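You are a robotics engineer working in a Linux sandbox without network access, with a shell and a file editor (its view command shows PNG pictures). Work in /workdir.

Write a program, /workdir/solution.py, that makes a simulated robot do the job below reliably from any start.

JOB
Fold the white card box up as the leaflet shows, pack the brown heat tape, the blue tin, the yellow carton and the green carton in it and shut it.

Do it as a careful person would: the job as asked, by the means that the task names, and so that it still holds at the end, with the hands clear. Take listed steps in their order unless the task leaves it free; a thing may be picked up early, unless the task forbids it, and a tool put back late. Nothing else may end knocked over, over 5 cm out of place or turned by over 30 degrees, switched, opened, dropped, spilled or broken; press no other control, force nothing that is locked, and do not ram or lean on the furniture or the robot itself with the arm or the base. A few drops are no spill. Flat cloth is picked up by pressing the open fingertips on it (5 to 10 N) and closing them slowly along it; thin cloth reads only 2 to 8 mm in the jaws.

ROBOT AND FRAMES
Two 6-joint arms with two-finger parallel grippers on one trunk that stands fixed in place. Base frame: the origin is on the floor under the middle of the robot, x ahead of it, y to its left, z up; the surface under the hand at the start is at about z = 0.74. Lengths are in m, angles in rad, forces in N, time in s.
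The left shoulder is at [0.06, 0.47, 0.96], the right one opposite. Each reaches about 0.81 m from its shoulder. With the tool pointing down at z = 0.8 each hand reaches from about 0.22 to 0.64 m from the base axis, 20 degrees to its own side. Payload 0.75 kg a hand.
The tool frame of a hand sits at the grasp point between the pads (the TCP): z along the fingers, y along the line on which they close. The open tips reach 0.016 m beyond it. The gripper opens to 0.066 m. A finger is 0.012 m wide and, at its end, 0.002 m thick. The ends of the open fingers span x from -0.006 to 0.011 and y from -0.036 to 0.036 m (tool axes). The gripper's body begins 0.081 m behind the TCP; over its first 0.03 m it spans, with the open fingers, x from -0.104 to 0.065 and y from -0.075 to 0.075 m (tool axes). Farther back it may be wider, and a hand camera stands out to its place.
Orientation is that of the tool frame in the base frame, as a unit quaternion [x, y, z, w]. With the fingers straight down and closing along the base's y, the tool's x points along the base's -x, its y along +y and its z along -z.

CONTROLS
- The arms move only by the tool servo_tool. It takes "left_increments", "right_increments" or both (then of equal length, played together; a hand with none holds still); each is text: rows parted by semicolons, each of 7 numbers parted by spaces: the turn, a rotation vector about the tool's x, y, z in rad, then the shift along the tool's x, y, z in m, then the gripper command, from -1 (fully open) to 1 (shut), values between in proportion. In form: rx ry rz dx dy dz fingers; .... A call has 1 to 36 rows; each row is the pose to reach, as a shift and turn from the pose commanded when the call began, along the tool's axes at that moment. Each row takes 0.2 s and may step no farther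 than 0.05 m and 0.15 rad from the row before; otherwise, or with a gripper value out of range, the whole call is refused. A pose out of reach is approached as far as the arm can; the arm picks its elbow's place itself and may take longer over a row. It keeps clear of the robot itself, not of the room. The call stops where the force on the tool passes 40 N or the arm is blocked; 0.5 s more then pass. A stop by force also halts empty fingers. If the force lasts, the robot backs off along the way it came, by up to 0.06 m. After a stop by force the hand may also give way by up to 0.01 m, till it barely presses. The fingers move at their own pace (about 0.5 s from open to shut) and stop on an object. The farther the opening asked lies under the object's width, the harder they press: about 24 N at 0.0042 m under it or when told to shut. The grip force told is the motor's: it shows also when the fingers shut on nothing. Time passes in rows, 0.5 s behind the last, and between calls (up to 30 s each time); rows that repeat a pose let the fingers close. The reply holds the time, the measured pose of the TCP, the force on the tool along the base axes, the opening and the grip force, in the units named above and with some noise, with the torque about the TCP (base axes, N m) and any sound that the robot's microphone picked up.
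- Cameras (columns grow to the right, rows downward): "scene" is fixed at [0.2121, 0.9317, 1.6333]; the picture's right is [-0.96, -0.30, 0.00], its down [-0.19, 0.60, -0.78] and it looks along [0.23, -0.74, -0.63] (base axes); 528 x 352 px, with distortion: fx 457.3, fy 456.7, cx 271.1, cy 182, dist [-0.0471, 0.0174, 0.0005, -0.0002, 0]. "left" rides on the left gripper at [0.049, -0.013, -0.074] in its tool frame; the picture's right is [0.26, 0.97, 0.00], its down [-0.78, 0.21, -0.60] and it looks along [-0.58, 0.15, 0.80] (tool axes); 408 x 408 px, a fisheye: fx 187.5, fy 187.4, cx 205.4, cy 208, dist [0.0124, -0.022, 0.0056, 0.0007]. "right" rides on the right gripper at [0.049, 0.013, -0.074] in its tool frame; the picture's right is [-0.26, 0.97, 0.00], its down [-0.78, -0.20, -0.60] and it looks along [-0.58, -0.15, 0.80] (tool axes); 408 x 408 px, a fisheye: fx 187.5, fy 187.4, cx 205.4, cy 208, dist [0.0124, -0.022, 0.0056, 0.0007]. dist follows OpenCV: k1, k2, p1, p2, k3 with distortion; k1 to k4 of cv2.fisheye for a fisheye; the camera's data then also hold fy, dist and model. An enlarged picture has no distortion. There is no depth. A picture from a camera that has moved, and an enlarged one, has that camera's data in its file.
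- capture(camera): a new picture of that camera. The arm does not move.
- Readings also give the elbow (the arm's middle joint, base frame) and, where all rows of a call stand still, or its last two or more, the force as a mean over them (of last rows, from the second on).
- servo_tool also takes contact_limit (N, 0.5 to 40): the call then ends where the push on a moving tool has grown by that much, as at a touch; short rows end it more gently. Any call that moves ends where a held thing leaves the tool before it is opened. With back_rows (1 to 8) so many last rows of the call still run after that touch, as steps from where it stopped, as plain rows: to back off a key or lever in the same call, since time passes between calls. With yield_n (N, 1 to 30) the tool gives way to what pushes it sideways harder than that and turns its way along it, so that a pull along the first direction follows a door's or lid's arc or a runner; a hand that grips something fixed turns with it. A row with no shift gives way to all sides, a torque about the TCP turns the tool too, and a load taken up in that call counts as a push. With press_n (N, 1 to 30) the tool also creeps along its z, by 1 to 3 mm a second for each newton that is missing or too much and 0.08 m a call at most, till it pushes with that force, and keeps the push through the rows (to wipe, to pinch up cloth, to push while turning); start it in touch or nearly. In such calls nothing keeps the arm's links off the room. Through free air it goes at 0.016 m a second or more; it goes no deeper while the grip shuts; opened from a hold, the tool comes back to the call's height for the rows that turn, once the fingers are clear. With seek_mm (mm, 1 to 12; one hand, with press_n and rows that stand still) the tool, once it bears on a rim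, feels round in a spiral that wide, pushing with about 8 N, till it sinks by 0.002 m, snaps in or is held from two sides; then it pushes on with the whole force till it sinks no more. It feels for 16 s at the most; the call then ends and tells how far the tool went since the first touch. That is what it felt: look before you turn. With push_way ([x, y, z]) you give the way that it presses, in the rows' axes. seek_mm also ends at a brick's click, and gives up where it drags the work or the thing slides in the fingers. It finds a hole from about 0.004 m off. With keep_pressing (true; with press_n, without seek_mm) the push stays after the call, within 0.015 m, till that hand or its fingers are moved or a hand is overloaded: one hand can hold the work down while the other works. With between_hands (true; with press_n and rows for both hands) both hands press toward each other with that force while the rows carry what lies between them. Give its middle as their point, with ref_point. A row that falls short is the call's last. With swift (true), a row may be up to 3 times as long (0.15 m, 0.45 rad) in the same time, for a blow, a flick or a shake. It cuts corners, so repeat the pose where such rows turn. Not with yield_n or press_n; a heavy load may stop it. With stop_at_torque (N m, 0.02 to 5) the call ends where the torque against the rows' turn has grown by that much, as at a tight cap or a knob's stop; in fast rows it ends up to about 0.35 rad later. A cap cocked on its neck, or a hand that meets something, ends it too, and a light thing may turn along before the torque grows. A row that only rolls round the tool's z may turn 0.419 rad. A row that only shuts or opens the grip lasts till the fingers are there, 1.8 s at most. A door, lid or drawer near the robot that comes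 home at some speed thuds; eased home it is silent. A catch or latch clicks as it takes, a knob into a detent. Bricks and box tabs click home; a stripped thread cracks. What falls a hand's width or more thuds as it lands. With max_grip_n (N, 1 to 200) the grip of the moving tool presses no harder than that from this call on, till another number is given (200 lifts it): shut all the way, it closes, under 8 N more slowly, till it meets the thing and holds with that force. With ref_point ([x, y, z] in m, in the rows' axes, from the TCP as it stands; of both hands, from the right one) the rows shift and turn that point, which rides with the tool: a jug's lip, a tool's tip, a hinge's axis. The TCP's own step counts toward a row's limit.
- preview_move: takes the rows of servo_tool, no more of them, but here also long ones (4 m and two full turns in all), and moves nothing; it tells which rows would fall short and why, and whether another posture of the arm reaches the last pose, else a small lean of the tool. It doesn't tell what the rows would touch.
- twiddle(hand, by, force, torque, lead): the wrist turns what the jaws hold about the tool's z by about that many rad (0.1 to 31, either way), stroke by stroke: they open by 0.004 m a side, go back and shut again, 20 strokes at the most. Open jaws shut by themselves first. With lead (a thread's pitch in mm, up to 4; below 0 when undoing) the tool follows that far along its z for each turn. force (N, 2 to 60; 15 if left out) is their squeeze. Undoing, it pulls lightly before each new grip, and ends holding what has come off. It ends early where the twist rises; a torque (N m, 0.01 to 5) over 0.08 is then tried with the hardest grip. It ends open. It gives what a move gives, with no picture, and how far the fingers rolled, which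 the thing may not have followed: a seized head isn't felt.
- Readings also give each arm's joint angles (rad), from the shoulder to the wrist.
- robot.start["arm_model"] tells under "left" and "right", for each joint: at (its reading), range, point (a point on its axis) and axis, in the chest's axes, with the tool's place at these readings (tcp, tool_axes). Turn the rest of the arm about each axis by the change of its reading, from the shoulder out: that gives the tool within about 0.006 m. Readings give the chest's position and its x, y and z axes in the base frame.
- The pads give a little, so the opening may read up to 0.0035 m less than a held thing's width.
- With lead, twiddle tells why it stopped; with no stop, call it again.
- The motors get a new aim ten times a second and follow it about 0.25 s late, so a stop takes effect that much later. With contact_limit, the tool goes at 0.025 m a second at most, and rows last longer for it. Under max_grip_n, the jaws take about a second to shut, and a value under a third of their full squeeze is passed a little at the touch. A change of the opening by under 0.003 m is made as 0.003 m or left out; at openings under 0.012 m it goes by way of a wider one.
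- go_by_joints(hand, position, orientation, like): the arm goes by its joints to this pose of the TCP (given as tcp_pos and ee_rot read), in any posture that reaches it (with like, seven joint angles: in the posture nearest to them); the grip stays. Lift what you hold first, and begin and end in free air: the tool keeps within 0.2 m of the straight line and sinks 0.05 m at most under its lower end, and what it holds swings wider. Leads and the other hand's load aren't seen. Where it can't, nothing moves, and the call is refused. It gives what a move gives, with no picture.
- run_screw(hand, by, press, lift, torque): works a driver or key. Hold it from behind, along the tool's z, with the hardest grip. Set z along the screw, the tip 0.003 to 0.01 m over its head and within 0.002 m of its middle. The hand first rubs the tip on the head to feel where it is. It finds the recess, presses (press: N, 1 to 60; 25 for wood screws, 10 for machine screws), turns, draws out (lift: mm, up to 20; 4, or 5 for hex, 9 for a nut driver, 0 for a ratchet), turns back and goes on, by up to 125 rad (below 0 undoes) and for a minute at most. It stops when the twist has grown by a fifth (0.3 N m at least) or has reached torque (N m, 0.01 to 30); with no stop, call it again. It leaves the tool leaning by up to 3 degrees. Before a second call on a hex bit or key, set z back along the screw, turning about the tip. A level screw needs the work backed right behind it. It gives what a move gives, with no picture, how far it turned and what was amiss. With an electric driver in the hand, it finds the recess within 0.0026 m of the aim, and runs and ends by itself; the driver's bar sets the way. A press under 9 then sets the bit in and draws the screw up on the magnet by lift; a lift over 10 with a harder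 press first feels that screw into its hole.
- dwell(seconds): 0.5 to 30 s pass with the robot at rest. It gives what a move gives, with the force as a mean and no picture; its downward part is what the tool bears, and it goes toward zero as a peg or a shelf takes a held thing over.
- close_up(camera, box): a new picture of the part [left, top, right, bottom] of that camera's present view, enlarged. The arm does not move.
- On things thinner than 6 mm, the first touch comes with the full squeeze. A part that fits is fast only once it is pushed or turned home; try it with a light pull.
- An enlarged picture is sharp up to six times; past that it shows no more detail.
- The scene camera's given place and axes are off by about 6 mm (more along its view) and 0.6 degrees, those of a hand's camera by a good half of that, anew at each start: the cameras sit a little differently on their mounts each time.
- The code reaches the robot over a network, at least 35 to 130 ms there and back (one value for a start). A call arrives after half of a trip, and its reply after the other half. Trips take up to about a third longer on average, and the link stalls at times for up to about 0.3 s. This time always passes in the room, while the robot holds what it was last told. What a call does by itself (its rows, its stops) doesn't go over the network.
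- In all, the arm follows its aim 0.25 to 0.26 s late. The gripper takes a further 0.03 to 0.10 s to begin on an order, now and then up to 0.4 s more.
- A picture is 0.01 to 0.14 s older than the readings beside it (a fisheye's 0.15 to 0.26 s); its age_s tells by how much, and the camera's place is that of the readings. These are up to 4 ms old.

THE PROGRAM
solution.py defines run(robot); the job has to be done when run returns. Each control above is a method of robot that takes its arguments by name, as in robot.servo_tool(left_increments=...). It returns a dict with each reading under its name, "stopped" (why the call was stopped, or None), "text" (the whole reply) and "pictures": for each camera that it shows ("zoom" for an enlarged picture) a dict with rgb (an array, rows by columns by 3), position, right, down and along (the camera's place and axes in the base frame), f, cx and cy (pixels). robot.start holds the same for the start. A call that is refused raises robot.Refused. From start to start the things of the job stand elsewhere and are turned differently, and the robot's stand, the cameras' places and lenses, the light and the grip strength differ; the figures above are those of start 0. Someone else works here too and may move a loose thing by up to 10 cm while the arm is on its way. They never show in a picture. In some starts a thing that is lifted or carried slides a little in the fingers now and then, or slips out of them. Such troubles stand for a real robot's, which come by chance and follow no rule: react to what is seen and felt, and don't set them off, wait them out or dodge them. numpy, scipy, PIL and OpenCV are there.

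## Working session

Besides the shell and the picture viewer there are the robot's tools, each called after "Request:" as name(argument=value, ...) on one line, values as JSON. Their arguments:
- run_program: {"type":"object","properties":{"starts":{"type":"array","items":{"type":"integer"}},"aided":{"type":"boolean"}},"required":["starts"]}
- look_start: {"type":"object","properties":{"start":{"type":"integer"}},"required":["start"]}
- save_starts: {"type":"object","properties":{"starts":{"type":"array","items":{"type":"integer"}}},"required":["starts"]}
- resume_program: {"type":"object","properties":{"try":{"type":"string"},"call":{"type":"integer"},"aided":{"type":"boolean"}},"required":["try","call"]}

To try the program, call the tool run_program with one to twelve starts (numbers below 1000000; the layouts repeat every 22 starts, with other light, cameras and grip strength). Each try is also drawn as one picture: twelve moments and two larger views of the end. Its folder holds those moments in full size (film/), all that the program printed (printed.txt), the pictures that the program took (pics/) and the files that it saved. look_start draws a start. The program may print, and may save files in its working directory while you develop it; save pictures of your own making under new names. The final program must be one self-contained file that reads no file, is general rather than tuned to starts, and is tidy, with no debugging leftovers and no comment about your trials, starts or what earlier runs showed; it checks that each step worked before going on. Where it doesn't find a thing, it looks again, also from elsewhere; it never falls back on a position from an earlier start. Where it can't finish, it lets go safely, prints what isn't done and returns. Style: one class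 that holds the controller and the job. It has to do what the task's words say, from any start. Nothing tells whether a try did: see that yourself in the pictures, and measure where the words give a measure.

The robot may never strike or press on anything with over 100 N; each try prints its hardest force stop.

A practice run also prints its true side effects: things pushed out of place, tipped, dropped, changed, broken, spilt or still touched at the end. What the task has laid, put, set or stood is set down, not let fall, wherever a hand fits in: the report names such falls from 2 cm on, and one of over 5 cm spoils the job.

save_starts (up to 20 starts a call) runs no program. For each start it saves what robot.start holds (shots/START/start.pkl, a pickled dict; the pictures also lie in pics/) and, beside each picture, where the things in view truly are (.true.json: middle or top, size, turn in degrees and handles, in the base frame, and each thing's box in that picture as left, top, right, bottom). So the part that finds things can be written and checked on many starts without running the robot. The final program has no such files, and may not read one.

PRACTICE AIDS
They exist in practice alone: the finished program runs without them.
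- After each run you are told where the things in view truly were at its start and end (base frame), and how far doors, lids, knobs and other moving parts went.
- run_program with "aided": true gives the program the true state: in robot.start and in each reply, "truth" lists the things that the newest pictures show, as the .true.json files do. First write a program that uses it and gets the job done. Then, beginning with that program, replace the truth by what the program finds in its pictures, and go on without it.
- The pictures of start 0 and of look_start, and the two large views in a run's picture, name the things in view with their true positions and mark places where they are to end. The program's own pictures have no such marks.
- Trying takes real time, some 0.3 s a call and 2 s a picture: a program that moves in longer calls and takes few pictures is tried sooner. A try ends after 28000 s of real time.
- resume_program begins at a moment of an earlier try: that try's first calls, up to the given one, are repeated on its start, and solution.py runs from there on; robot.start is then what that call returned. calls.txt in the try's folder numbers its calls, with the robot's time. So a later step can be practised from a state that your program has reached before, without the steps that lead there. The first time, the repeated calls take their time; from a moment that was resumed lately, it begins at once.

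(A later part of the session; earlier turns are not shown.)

```bash
cd /workdir && ls && wc -l src/*
```

```text
__pycache__
dev
exp
mk.sh
pics
runs
shots
solution.py
src
start0
tmp
   439 src/a_base.py
   520 src/b_ctrl.py
   922 src/c_job.py
   151 src/dev.py
  2032 total
```

```bash
cd /workdir && cat src/a_base.py
```

```text
import re
import time
from types import SimpleNamespace

import cv2
import numpy as np
from scipy.spatial.transform import Rotation

MM, DEG = 1e-3, np.pi / 180
X, Y, Z = np.eye(3)
HANDS = ('left', 'right')
OTHER = {'left': 'right', 'right': 'left'}
SIDE = {'left': 1, 'right': -1}
TABLE_Z, TABLE_NEAR = 0.74, 0.3
ANYWHERE = 0.21


# ---------------------------------------------------------------- poses

def unit(v):
    v = np.asarray(v, float)
    return v / np.linalg.norm(v, axis=-1, keepdims=True)


def turn(vector):
    return cv2.Rodrigues(np.asarray(vector, float))[0]


def rotvec(T):
    return Rotation.from_matrix(T[:3, :3]).as_rotvec()


def pose(R=None, p=(0, 0, 0)):
    T = np.eye(4)
    if R is not None:
        T[:3, :3] = R
    T[:3, 3] = p
    return T


def shift(v):
    return pose(None, v)


def inv(T):
    return pose(T[:3, :3].T, -T[:3, :3].T @ T[:3, 3])


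def apply(T, points):
    return np.asarray(points, float) @ T[:3, :3].T + T[:3, 3]


def about(point, axis, angle):
    R = turn(np.asarray(axis, float) * angle)
    return pose(R, point - R @ point)


def gap(A, B):
    """Shift and turn that lead from pose A to pose B."""
    return np.r_[B[:3, 3] - A[:3, 3], rotvec(B @ inv(A))]


def blend(A, B, t):
    g = t * gap(A, B)
    return pose(turn(g[3:]) @ A[:3, :3], A[:3, 3] + g[:3])


def axes(z, x):
    """Tool axes with the fingers along z and the camera's side of the hand towards x."""
    z = unit(z)
    x = unit(x - z * np.dot(x, z))
    return np.c_[x, np.cross(z, x), z]


def wrap(angle):
    return (angle + np.pi) % (2 * np.pi) - np.pi


# ---------------------------------------------------------------- arms

JOINTS = [0, 1, 3, 4, 5, 6]
STIFFNESS = np.array([48, 200, 205, 20, 37, 14.0])
JAW_MAX, WRIST_REACH = 66 * MM, 0.598
TIP = np.array([3.6, 0, 16]) * MM


def make_arm(model, chest):
    at, limits, point, axis = (np.array(model[key], float)[JOINTS] for key in ('at', 'range', 'point', 'axis'))
    tool = pose(Rotation.from_matrix(np.array(model['tool_axes']).T).as_matrix(), model['tcp'])
    return SimpleNamespace(at=at, limits=limits, point=apply(chest, point), tool=chest @ tool,
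                           axis=np.array([unit(chest[:3, :3] @ a) for a in axis]))


def forward(arm, q):
    """Tool pose, Jacobian and the joints' places at these joint angles."""
    T, directions, points = np.eye(4), [], []
    for point, axis, angle in zip(arm.point, arm.axis, q - arm.at):
        directions.append(T[:3, :3] @ axis)
        points.append(T[:3, :3] @ point + T[:3, 3])
        T = T @ about(point, axis, angle)
    T, directions, points = T @ arm.tool, np.array(directions), np.array(points)
    return T, np.vstack([np.cross(directions, T[:3, 3] - points).T, directions.T]), points


def in_reach(arm, tool):
    """Whether the wrist gets there with the elbow short of straight and the shoulder short of its stop."""
    wrist = apply(tool, -0.2 * Z) - arm.point[1]
    span = np.linalg.norm(wrist)
    return span < WRIST_REACH - 5 * MM and np.arcsin(wrist[2] / span) + np.arccos((span + 0.0036 / span) / 0.612) > 13.5 * DEG


def servo_lag(arm, q, sense):
    """How far each joint's aim has to lead it, against sag and against friction in the given sense."""
    T, _, points = forward(arm, q)
    out = np.array([np.cos(q[0]) * X + np.sin(q[0]) * np.cross(arm.axis[0], X)])[0]
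    levers = (np.array([points[2], points[3], points[4], T[:3, 3]]) - points[1]) @ out
    load = levers @ (6.4, 4.4, 5.9, 3.2)
    sag = np.array([0, 0.73 - 0.16 * load, 0.08, 0, 0, 0])
    return (sag + sense * np.array([0.26, 0.26 + 0.06 * load, 0.38, 0.12, 0.12, 0.25])) * DEG


def finger_corners(side, opening):
    """Corners of one finger in the tool's axes."""
    rings = ((16, -1.3, 8.5, 0, 2), (-36, -19.3, 19.4, 4.9, 24), (-50, -30, 30, 6, 27), (-81, -22, 22, 6, 27))
    return np.array([(x * MM, side * (opening / 2 + y * MM), z * MM)
                     for z, *edge in rings for x in edge[:2] for y in edge[2:]])


def finger_points(opening, sides=(1, -1)):
    """Points along the edges of the fingers' wedges, in the tool's axes."""
    rings = np.array([finger_corners(side, opening).reshape(4, 4, 3) for side in sides])
    t = np.linspace(0, 1, 27)[:, None, None, None]
    return (rings[:, 0] + t * (rings[:, 1] - rings[:, 0])).reshape(-1, 3)


def make_hand_body():
    """Points that fill the gripper's rail, its two camera housings and its palm, in the tool's axes."""
    blocks = (((-30, 30), (-75, 75), (-110, -81)), ((-106, -55), (-22, 22), (-135, -84)),
              ((30, 65), (-25, 25), (-100, -66)), ((-40, 40), (-40, 40), (-200, -110)), ((-30, 30), (-55, 55), (-81, -45)))
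    grids = [np.meshgrid(*[np.linspace(a, b, (b - a) // 16 + 2) for a, b in block]) for block in blocks]
    return np.concatenate([np.reshape(grid, (3, -1)).T for grid in grids]) * MM


HAND_BODY = make_hand_body()


def finger_rims(opening):
    """Points on the fingertips' outline as the hand's camera sees it, with the direction of each."""
    points, directions = [], []
    for s in (1, -1):
        near, far = (np.array([x * MM, s * opening / 2, 16 * MM]) for x in (8.5, -1.3))
        for start, way, first, last, sense in ((near + s * 2 * MM * Y, (0.21, s * 0.42, -1), 2, 26, s),
                                               (far, (-0.346, s * 0.095, -1), 2, 40, -s), (near, -X, 1.5, 8.3, -s)):
            points += [start + np.array(way) * t * MM for t in np.linspace(first, last, 14)]
            directions += [sense * unit(way)] * 14
    return np.array(points), np.array(directions)


# ---------------------------------------------------------------- cameras

def make_view(picture):
    rgb = np.asarray(picture['rgb'])
    frame = Rotation.from_matrix(np.c_[picture['right'], picture['down'], picture['along']]).as_matrix()
    return SimpleNamespace(rgb=rgb, size=np.array(rgb.shape[1::-1]), told=pose(frame, picture['position']),
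                           f=np.array([picture['f'], picture.get('fy', picture['f'])]),
                           centre=np.array([picture['cx'], picture['cy']]),
                           dist=np.asarray(picture.get('dist', np.zeros(5)), float),
                           fisheye=picture.get('model') == 'fisheye')


def project(view, camera, points):
    P = apply(inv(camera), points)
    k, xy = view.dist, P[..., :2]
    if view.fisheye:
        r = np.maximum(np.linalg.norm(xy, axis=-1, keepdims=True), 1e-9)
        a = np.arctan2(r, P[..., 2:])
        b = np.minimum(a, 1.4) ** 2
        xy = xy / r * a * (1 + b * (k[0] + b * (k[1] + b * (k[2] + b * k[3]))))
    else:
        xy = xy / np.maximum(P[..., 2:], 1e-3)
        r2 = np.minimum((xy ** 2).sum(-1, keepdims=True), 1.5)
        xy = xy * (1 + r2 * (k[0] + r2 * (k[1] + r2 * k[4]))) + 2 * xy * (xy @ k[[3, 2]])[..., None] + r2 * k[[3, 2]]
    return xy * view.f + view.centre


def project_with_slope(view, camera, points):
    pixels = project(view, camera, points)
    return pixels, np.stack([(project(view, camera, points + 1e-5 * e) - pixels) / 1e-5 for e in (X, Y, Z)], 2)


def shows(view, pixels, margin=3):
    inside = ((pixels > margin) & (pixels < view.size - 1 - margin)).all(-1)
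    if view.fisheye:
        inside &= np.linalg.norm(pixels - view.centre, axis=-1) < 0.5 * view.size[0] + 10 - margin
    return inside


def sample(image, pixels):
    grid = pixels.reshape(len(pixels), -1, 2).astype(np.float32)
    values = cv2.remap(image, grid, None, cv2.INTER_LINEAR, borderMode=cv2.BORDER_REPLICATE)
    return values.reshape(pixels.shape[:-1] + image.shape[2:])


def plan_view(view, camera, centre, half, cell):
    """A level grid about a point, its pixels in the picture, and which of them are free to see."""
    steps = np.arange(-half, half + 1) * cell
    grid = centre + np.stack([*np.meshgrid(steps, steps), np.zeros((len(steps),) * 2)], -1)
    pixels = project(view, camera, grid)
    return grid, pixels, shows(view, pixels) & (sample(view.mask, pixels) == 0)


def cast(points, eye, height):
    """Where the rays from the eye through these points meet a level plane."""
    return (eye + (points - eye) * (height - eye[2]) / np.minimum(points[:, 2:] - eye[2], -1e-3))[:, :2]


def best_match(image, kernel):
    """The greatest correlation with a kernel of odd size, and the cell that it is centred on."""
    padded = cv2.copyMakeBorder(image.astype(np.float32), *[len(kernel) // 2] * 4, cv2.BORDER_CONSTANT)
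    score = cv2.matchTemplate(padded, kernel.astype(np.float32), cv2.TM_CCORR)
    return score.max(), np.unravel_index(score.argmax(), score.shape)


def find_falls(image, pixels, normals, reach, least, either=False):
    """Along each normal: the offset in pixels of the likeliest fall in the image, and its depth (0 for none)."""
    most = np.ceil(np.max(reach)) + 2
    offsets = np.arange(-most, most + 0.1, 0.5)
    along = normals[:, ::-1] * (1, -1)
    profile = sum(sample(image, (pixels + k * along)[:, None] + normals[:, None] * offsets[:, None]) for k in (-1, 0, 1)) / 3
    fall, offsets = profile[:, :-4] - profile[:, 4:], offsets[3:-3]
    fall = np.where(np.reshape(either, (-1, 1)), np.abs(fall), fall)
    left, mid, right = fall[:, :-2], fall[:, 1:-1], fall[:, 2:]
    reach = np.reshape(reach, (-1, 1))
    peak = (mid >= left) & (mid > right) & (mid > least) & (np.abs(offsets) <= reach)
    rows, best = np.arange(len(pixels)), (peak * np.minimum(mid, 4 * least) * np.exp(-(offsets / reach) ** 2)).argmax(1)
    a, b, c = left[rows, best], mid[rows, best], right[rows, best]
    return offsets[best] + 0.25 * np.clip((c - a) / np.maximum(2 * b - a - c, 1e-6), -1, 1), b * peak[rows, best]


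# ---------------------------------------------------------------- the box

CARD = 2.8 * MM
SIDE_U, EAR_V = 81.6 * MM, 68.4 * MM
FRONT = ('front', 'top', 'inner')
LOCKED = (90, 79, 101)
FRONT_SHAPES = DEG * np.array([LOCKED] + [(front, top, bend - top) for front in range(0, 76, 3) for bend in range(0, 141, 3)
                                          for top in [min(0.55 * bend, 57)]])
LID_SHAPES = DEG * np.array([(88, 93)] + [(back, lid) for back in range(0, 91, 3) for lid in range(-5, back, 5)])
FRONT_HOLD = dict(u=0, v=-0.05, lean=40, opening=25 * MM, force=15)
FINGER_SPOTS = np.array([(138, 30, 0), (138, 55, 0), (126, -190, 0), (126, -213, 0), (0, 172, 0)]) * MM


def blank_panels():
    """name: (parent, point on its crease, way out from the crease, outline), in mm on the flat blank.

    u runs across the blank, v from the lid to the front wall; a name that ends in + lies at positive u."""
    def both(half):
        return half + [(-u, v) for u, v in reversed(half)]

    panels = {
        'base': (None, (0, 0), (0, 1), both([(81.6, -71.6), (81.6, 71.6)])),
        'front': ('base', (0, 71.6), (0, 1), both([(82.3, 71.6), (82.3, 109.7)])),
        'top': ('front', (0, 109.7), (0, 1), both([(78.2, 109.7), (78.2, 116.4)])),
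        'inner': ('top', (0, 116.4), (0, 1), both([(78.2, 116.4), (75.2, 151.5)])),
        'back': ('base', (0, -71.6), (0, -1), both([(81.3, -109.7), (81.3, -71.6)])),
        'lid': ('back', (0, -109.7), (0, -1), both([(77.3, -242.6), (77.3, -109.7)])),
        'flap': ('lid', (0, -242.6), (0, -1), both([(60.3, -271.9), (71.8, -242.6)])),
    }
    half = {
        'side': ('base', (81.6, 0), (1, 0), [(81.6, -68.4), (118.6, -68.4), (118.6, 68.4), (81.6, 68.4)]),
        'front ear': ('side', (100, 68.4), (0, 1),
                      [(84.1, 68.4), (116.8, 68.4), (116.8, 96.6), (106.8, 116.4), (84.1, 116.4)]),
        'back ear': ('side', (100, -68.4), (0, -1),
                     [(84.1, -113.2), (106.8, -113.2), (116.8, -93.2), (116.8, -68.4), (84.1, -68.4)]),
        'wing': ('lid', (77.3, -176), (1, 0), [(77.3, -235), (106.6, -223.9), (106.6, -148), (101, -136.9),
                                               (94.7, -127.7), (88.4, -120.6), (83, -116.9), (77.3, -115.8)]),
    }
    for name, (parent, point, way, outline) in half.items():
        for s, mark in ((1, '+'), (-1, '-')):
            panels[name + mark] = (parent + mark if parent == 'side' else parent, (s * point[0], point[1]),
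                                   (s * way[0], way[1]), [(s * u, v) for u, v in outline[::s]])
    return panels


def make_panels():
    """The box as rigid panels on creases; its frame sits in the middle of the base's thickness."""
    drawn = blank_panels()
    names = list(drawn)
    P = SimpleNamespace(names=names, index={name: i for i, name in enumerate(names)})
    P.parent = [P.index.get(p[0]) for p in drawn.values()]
    P.pivot = np.array([[*p[1], 0] for p in drawn.values()]) * MM
    P.way = np.array([[*p[2], 0] for p in drawn.values()], float)
    P.axis = np.cross(P.way, Z)
    P.outline = [np.array(p[3]) * MM for p in drawn.values()]
    P.outward = [np.array([unit((b - a)[::-1] * (1, -1)) for a, b in zip(o, np.roll(o, -1, 0))]) for o in P.outline]
    rings = [np.concatenate([np.linspace(a, b, 6, endpoint=False) for a, b in zip(o, np.roll(o, -1, 0))]) for o in P.outline]
    P.faces = [np.array([np.c_[ring, np.full(len(ring), w)] for w in (-CARD / 2, CARD / 2)]) for ring in rings]
    P.moved_by = np.zeros((len(names),) * 2)
    for i in range(1, len(names)):
        P.moved_by[i] = P.moved_by[P.parent[i]]
        P.moved_by[i, i] = 1
    return P


PANELS = make_panels()


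def covers(i, points, grow=0.0):
    outward = PANELS.outward[i]
    return (points[:, :2] @ outward.T - (PANELS.outline[i] * outward).sum(1) < grow).all(1)


def make_rims():
    """Points along the panels' rims on the flat blank; those on a crease name the panel that turns about it."""
    lines = [(i, a, b) for i, o in enumerate(PANELS.outline) for a, b in zip(o, np.roll(o, -1, 0))]
    for u in (26.4, -62.6):
        slot = np.array([(u, 62.6), (u, 67.2), (u + 36.2, 67.2), (u + 36.2, 62.6)]) * MM
        lines += [(0, a, b) for a, b in zip(slot, np.roll(slot, -1, 0))]
        lines.append((PANELS.index['inner'], np.array([u + 33, 154.5]) * MM, np.array([u + 3, 154.5]) * MM))
    rims = []
    for i, a, b in lines:
        along, n = unit(b - a), max(1, int(np.linalg.norm(b - a) / (4 * MM)))
        for p in a + (b - a) * ((np.arange(n) + 0.5) / n)[:, None]:
            beyond = (p + 0.5 * MM * along[::-1] * (1, -1))[None]
            across = [j for j in range(len(PANELS.names)) if j != i and covers(j, beyond)[0]]
            crease = 0 if not across else i if PANELS.parent[i] == across[0] else across[0]
            if not (0.15 < p[1] < 0.153 and 0.025 < abs(p[0]) < 0.064):
                rims.append([i, crease, *p, 0, *along, 0])
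    rims = np.array(rims)
    return SimpleNamespace(panel=rims[:, 0].astype(int), crease=rims[:, 1].astype(int), at=rims[:, 2:5], along=rims[:, 5:])


RIMS = make_rims()


def panel_frames(box, folds):
    """For each panel, the map from the flat blank to where it is now."""
    frames = [box]
    for i in range(1, len(PANELS.names)):
        frames.append(frames[PANELS.parent[i]] @ about(PANELS.pivot[i], PANELS.axis[i], folds[i]))
    return np.array(frames)


def hidden_by_box(frames, eye, points, own=None, grow=0.5 * MM):
    hidden = np.zeros(len(points), bool)
    for i, frame in enumerate(frames):
        back = inv(frame)
        e, p = apply(back, eye), apply(back, points)
        for w in (-0.45 * CARD, 0.45 * CARD):
            t = (w - e[2]) / (p[:, 2] - e[2] + 1e-12)
            hidden |= (t > 0) & (t < 0.998) & covers(i, e + t[:, None] * (p - e), grow) & (own != i)
    return hidden


def seen_rims(frames, eye, only=None):
    """The box's visible outlines: cut rims of the faces that look at the eye, and creases that turn away from it.

    Gives their places, directions along and outward, panels, and whether card lies against card there."""
    pivots = np.einsum('nij,nj->ni', frames[:, :3, :3], PANELS.pivot) + frames[:, :3, 3]
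    heights = ((eye - pivots) * frames[:, :3, 2]).sum(1)
    turns_away = heights * heights[[0] + PANELS.parent[1:]] < 0
    pick = (RIMS.crease == 0) | (RIMS.crease == RIMS.panel) & turns_away[RIMS.panel]
    if only is not None:
        pick &= only[RIMS.panel]
    panel, cut = RIMS.panel[pick], RIMS.crease[pick] == 0
    R = frames[panel, :3, :3]
    points = np.einsum('nij,nj->ni', R, RIMS.at[pick]) + frames[panel, :3, 3]
    along = np.einsum('nij,nj->ni', R, RIMS.along[pick])
    rays, beyond = unit(points - eye), np.cross(along, R[:, :, 2])
    outward = unit(np.cross(along, rays))
    outward *= np.sign((outward * beyond).sum(1))[:, None]
    points = points + np.where(cut[:, None], np.sign(heights[panel])[:, None] * R[:, :, 2], outward) * CARD / 2
    seen = ~hidden_by_box(frames, eye, points + ~cut[:, None] * outward * 1.5 * MM, panel)
    flutes = cut & ((rays * beyond).sum(1) < -0.25)
    seen &= ~cut | flutes | (np.abs((rays * R[:, :, 2]).sum(1)) > 0.04)
    faint = ~flutes & hidden_by_box(frames, eye, points + 2 * MM * outward + rays, panel)
    return points[seen], along[seen], outward[seen], panel[seen], faint[seen]


def silhouette(view, camera, frames, only):
    """Where these panels cover the picture."""
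    image = np.zeros(view.rgb.shape[:2], np.uint8)
    for i in np.flatnonzero(only):
        pixels = project(view, camera, apply(frames[i], PANELS.faces[i]))
        for face in np.round(8 * np.clip(pixels, -2000, 2000)).astype(np.int32):
            cv2.fillPoly(image, [face], 1, shift=3)
    return image


def distance_to_box(frames, points):
    """How near the nearest of these points comes to the card."""
    least = np.inf
    for frame, outline, outward in zip(frames, PANELS.outline, PANELS.outward):
        p = apply(inv(frame), points)
        beside = np.maximum((p[:, :2] @ outward.T - (outline * outward).sum(1)).max(1), 0)
        least = min(least, np.hypot(beside, np.maximum(np.abs(p[:, 2]) - CARD / 2, 0)).min())
    return least


# ---------------------------------------------------------------- the things to pack

ITEM_HEIGHT, CARRY, ITEM_GRIP = 16 * MM, 47 * MM, 18


def make_items():
    """Each with its outline (x along its length), its place in the box, and a test of its colour.

    The tests take log(red / green) and log(green / blue) against the white card and are positive on the thing."""
    def yellowish(r, g):
        return g - 0.62 - 3 * np.maximum(r - 0.2, 0)

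    circle = np.array([(np.cos(a), np.sin(a)) for a in np.arange(20) * np.pi / 10])
    square = np.array([(1, 1), (-1, 1), (-1, -1), (1, -1)])
    listed = (('brown heat tape', circle, (47, 47), 30, (-30, 28), lambda r, g: np.min([2 * (r - 0.6 * g - 0.07), g, 0.5 - r], 0)),
              ('blue tin', circle, (45, 45), 0, (31, 29), lambda r, g: np.minimum(-r - 0.14, 0.02 - g)),
              ('yellow carton', square, (56, 34), 0, (-31, -30), lambda r, g: yellowish(r, g) / 3),
              ('green carton', square, (62, 38), 0, (31, -30), lambda r, g: np.minimum(-r - 0.08, g - 0.04)))
    return [SimpleNamespace(name=name, round=shape is circle, outline=shape * size * MM / 2, width=size[1] * MM,
                            hole=hole * MM, span=(hole + 6 if hole else 16) * MM,
                            slot=np.array(slot) * MM, colour=colour, pose=None, in_box=None, moves=0)
            for name, shape, size, hole, slot, colour in listed]


def item_corners(item, place, height=0.0):
    return apply(place, np.c_[item.outline, np.full(len(item.outline), height)])


def item_rim(item, place):
    corners = item_corners(item, place)
    return np.concatenate([t * corners + (1 - t) * np.roll(corners, 1, 0) for t in np.arange(0, 1, 1 if item.round else 0.2)])


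def distance_to_item(item, points, place=None):
    p = apply(inv(item.pose if place is None else place), points)
    if item.round:
        beside = np.linalg.norm(p[:, :2], axis=1) - item.width / 2
    else:
        beside = (np.abs(p[:, :2]) - item.outline[0]).max(1)
    return np.maximum(beside, p[:, 2] - ITEM_HEIGHT).min()
```

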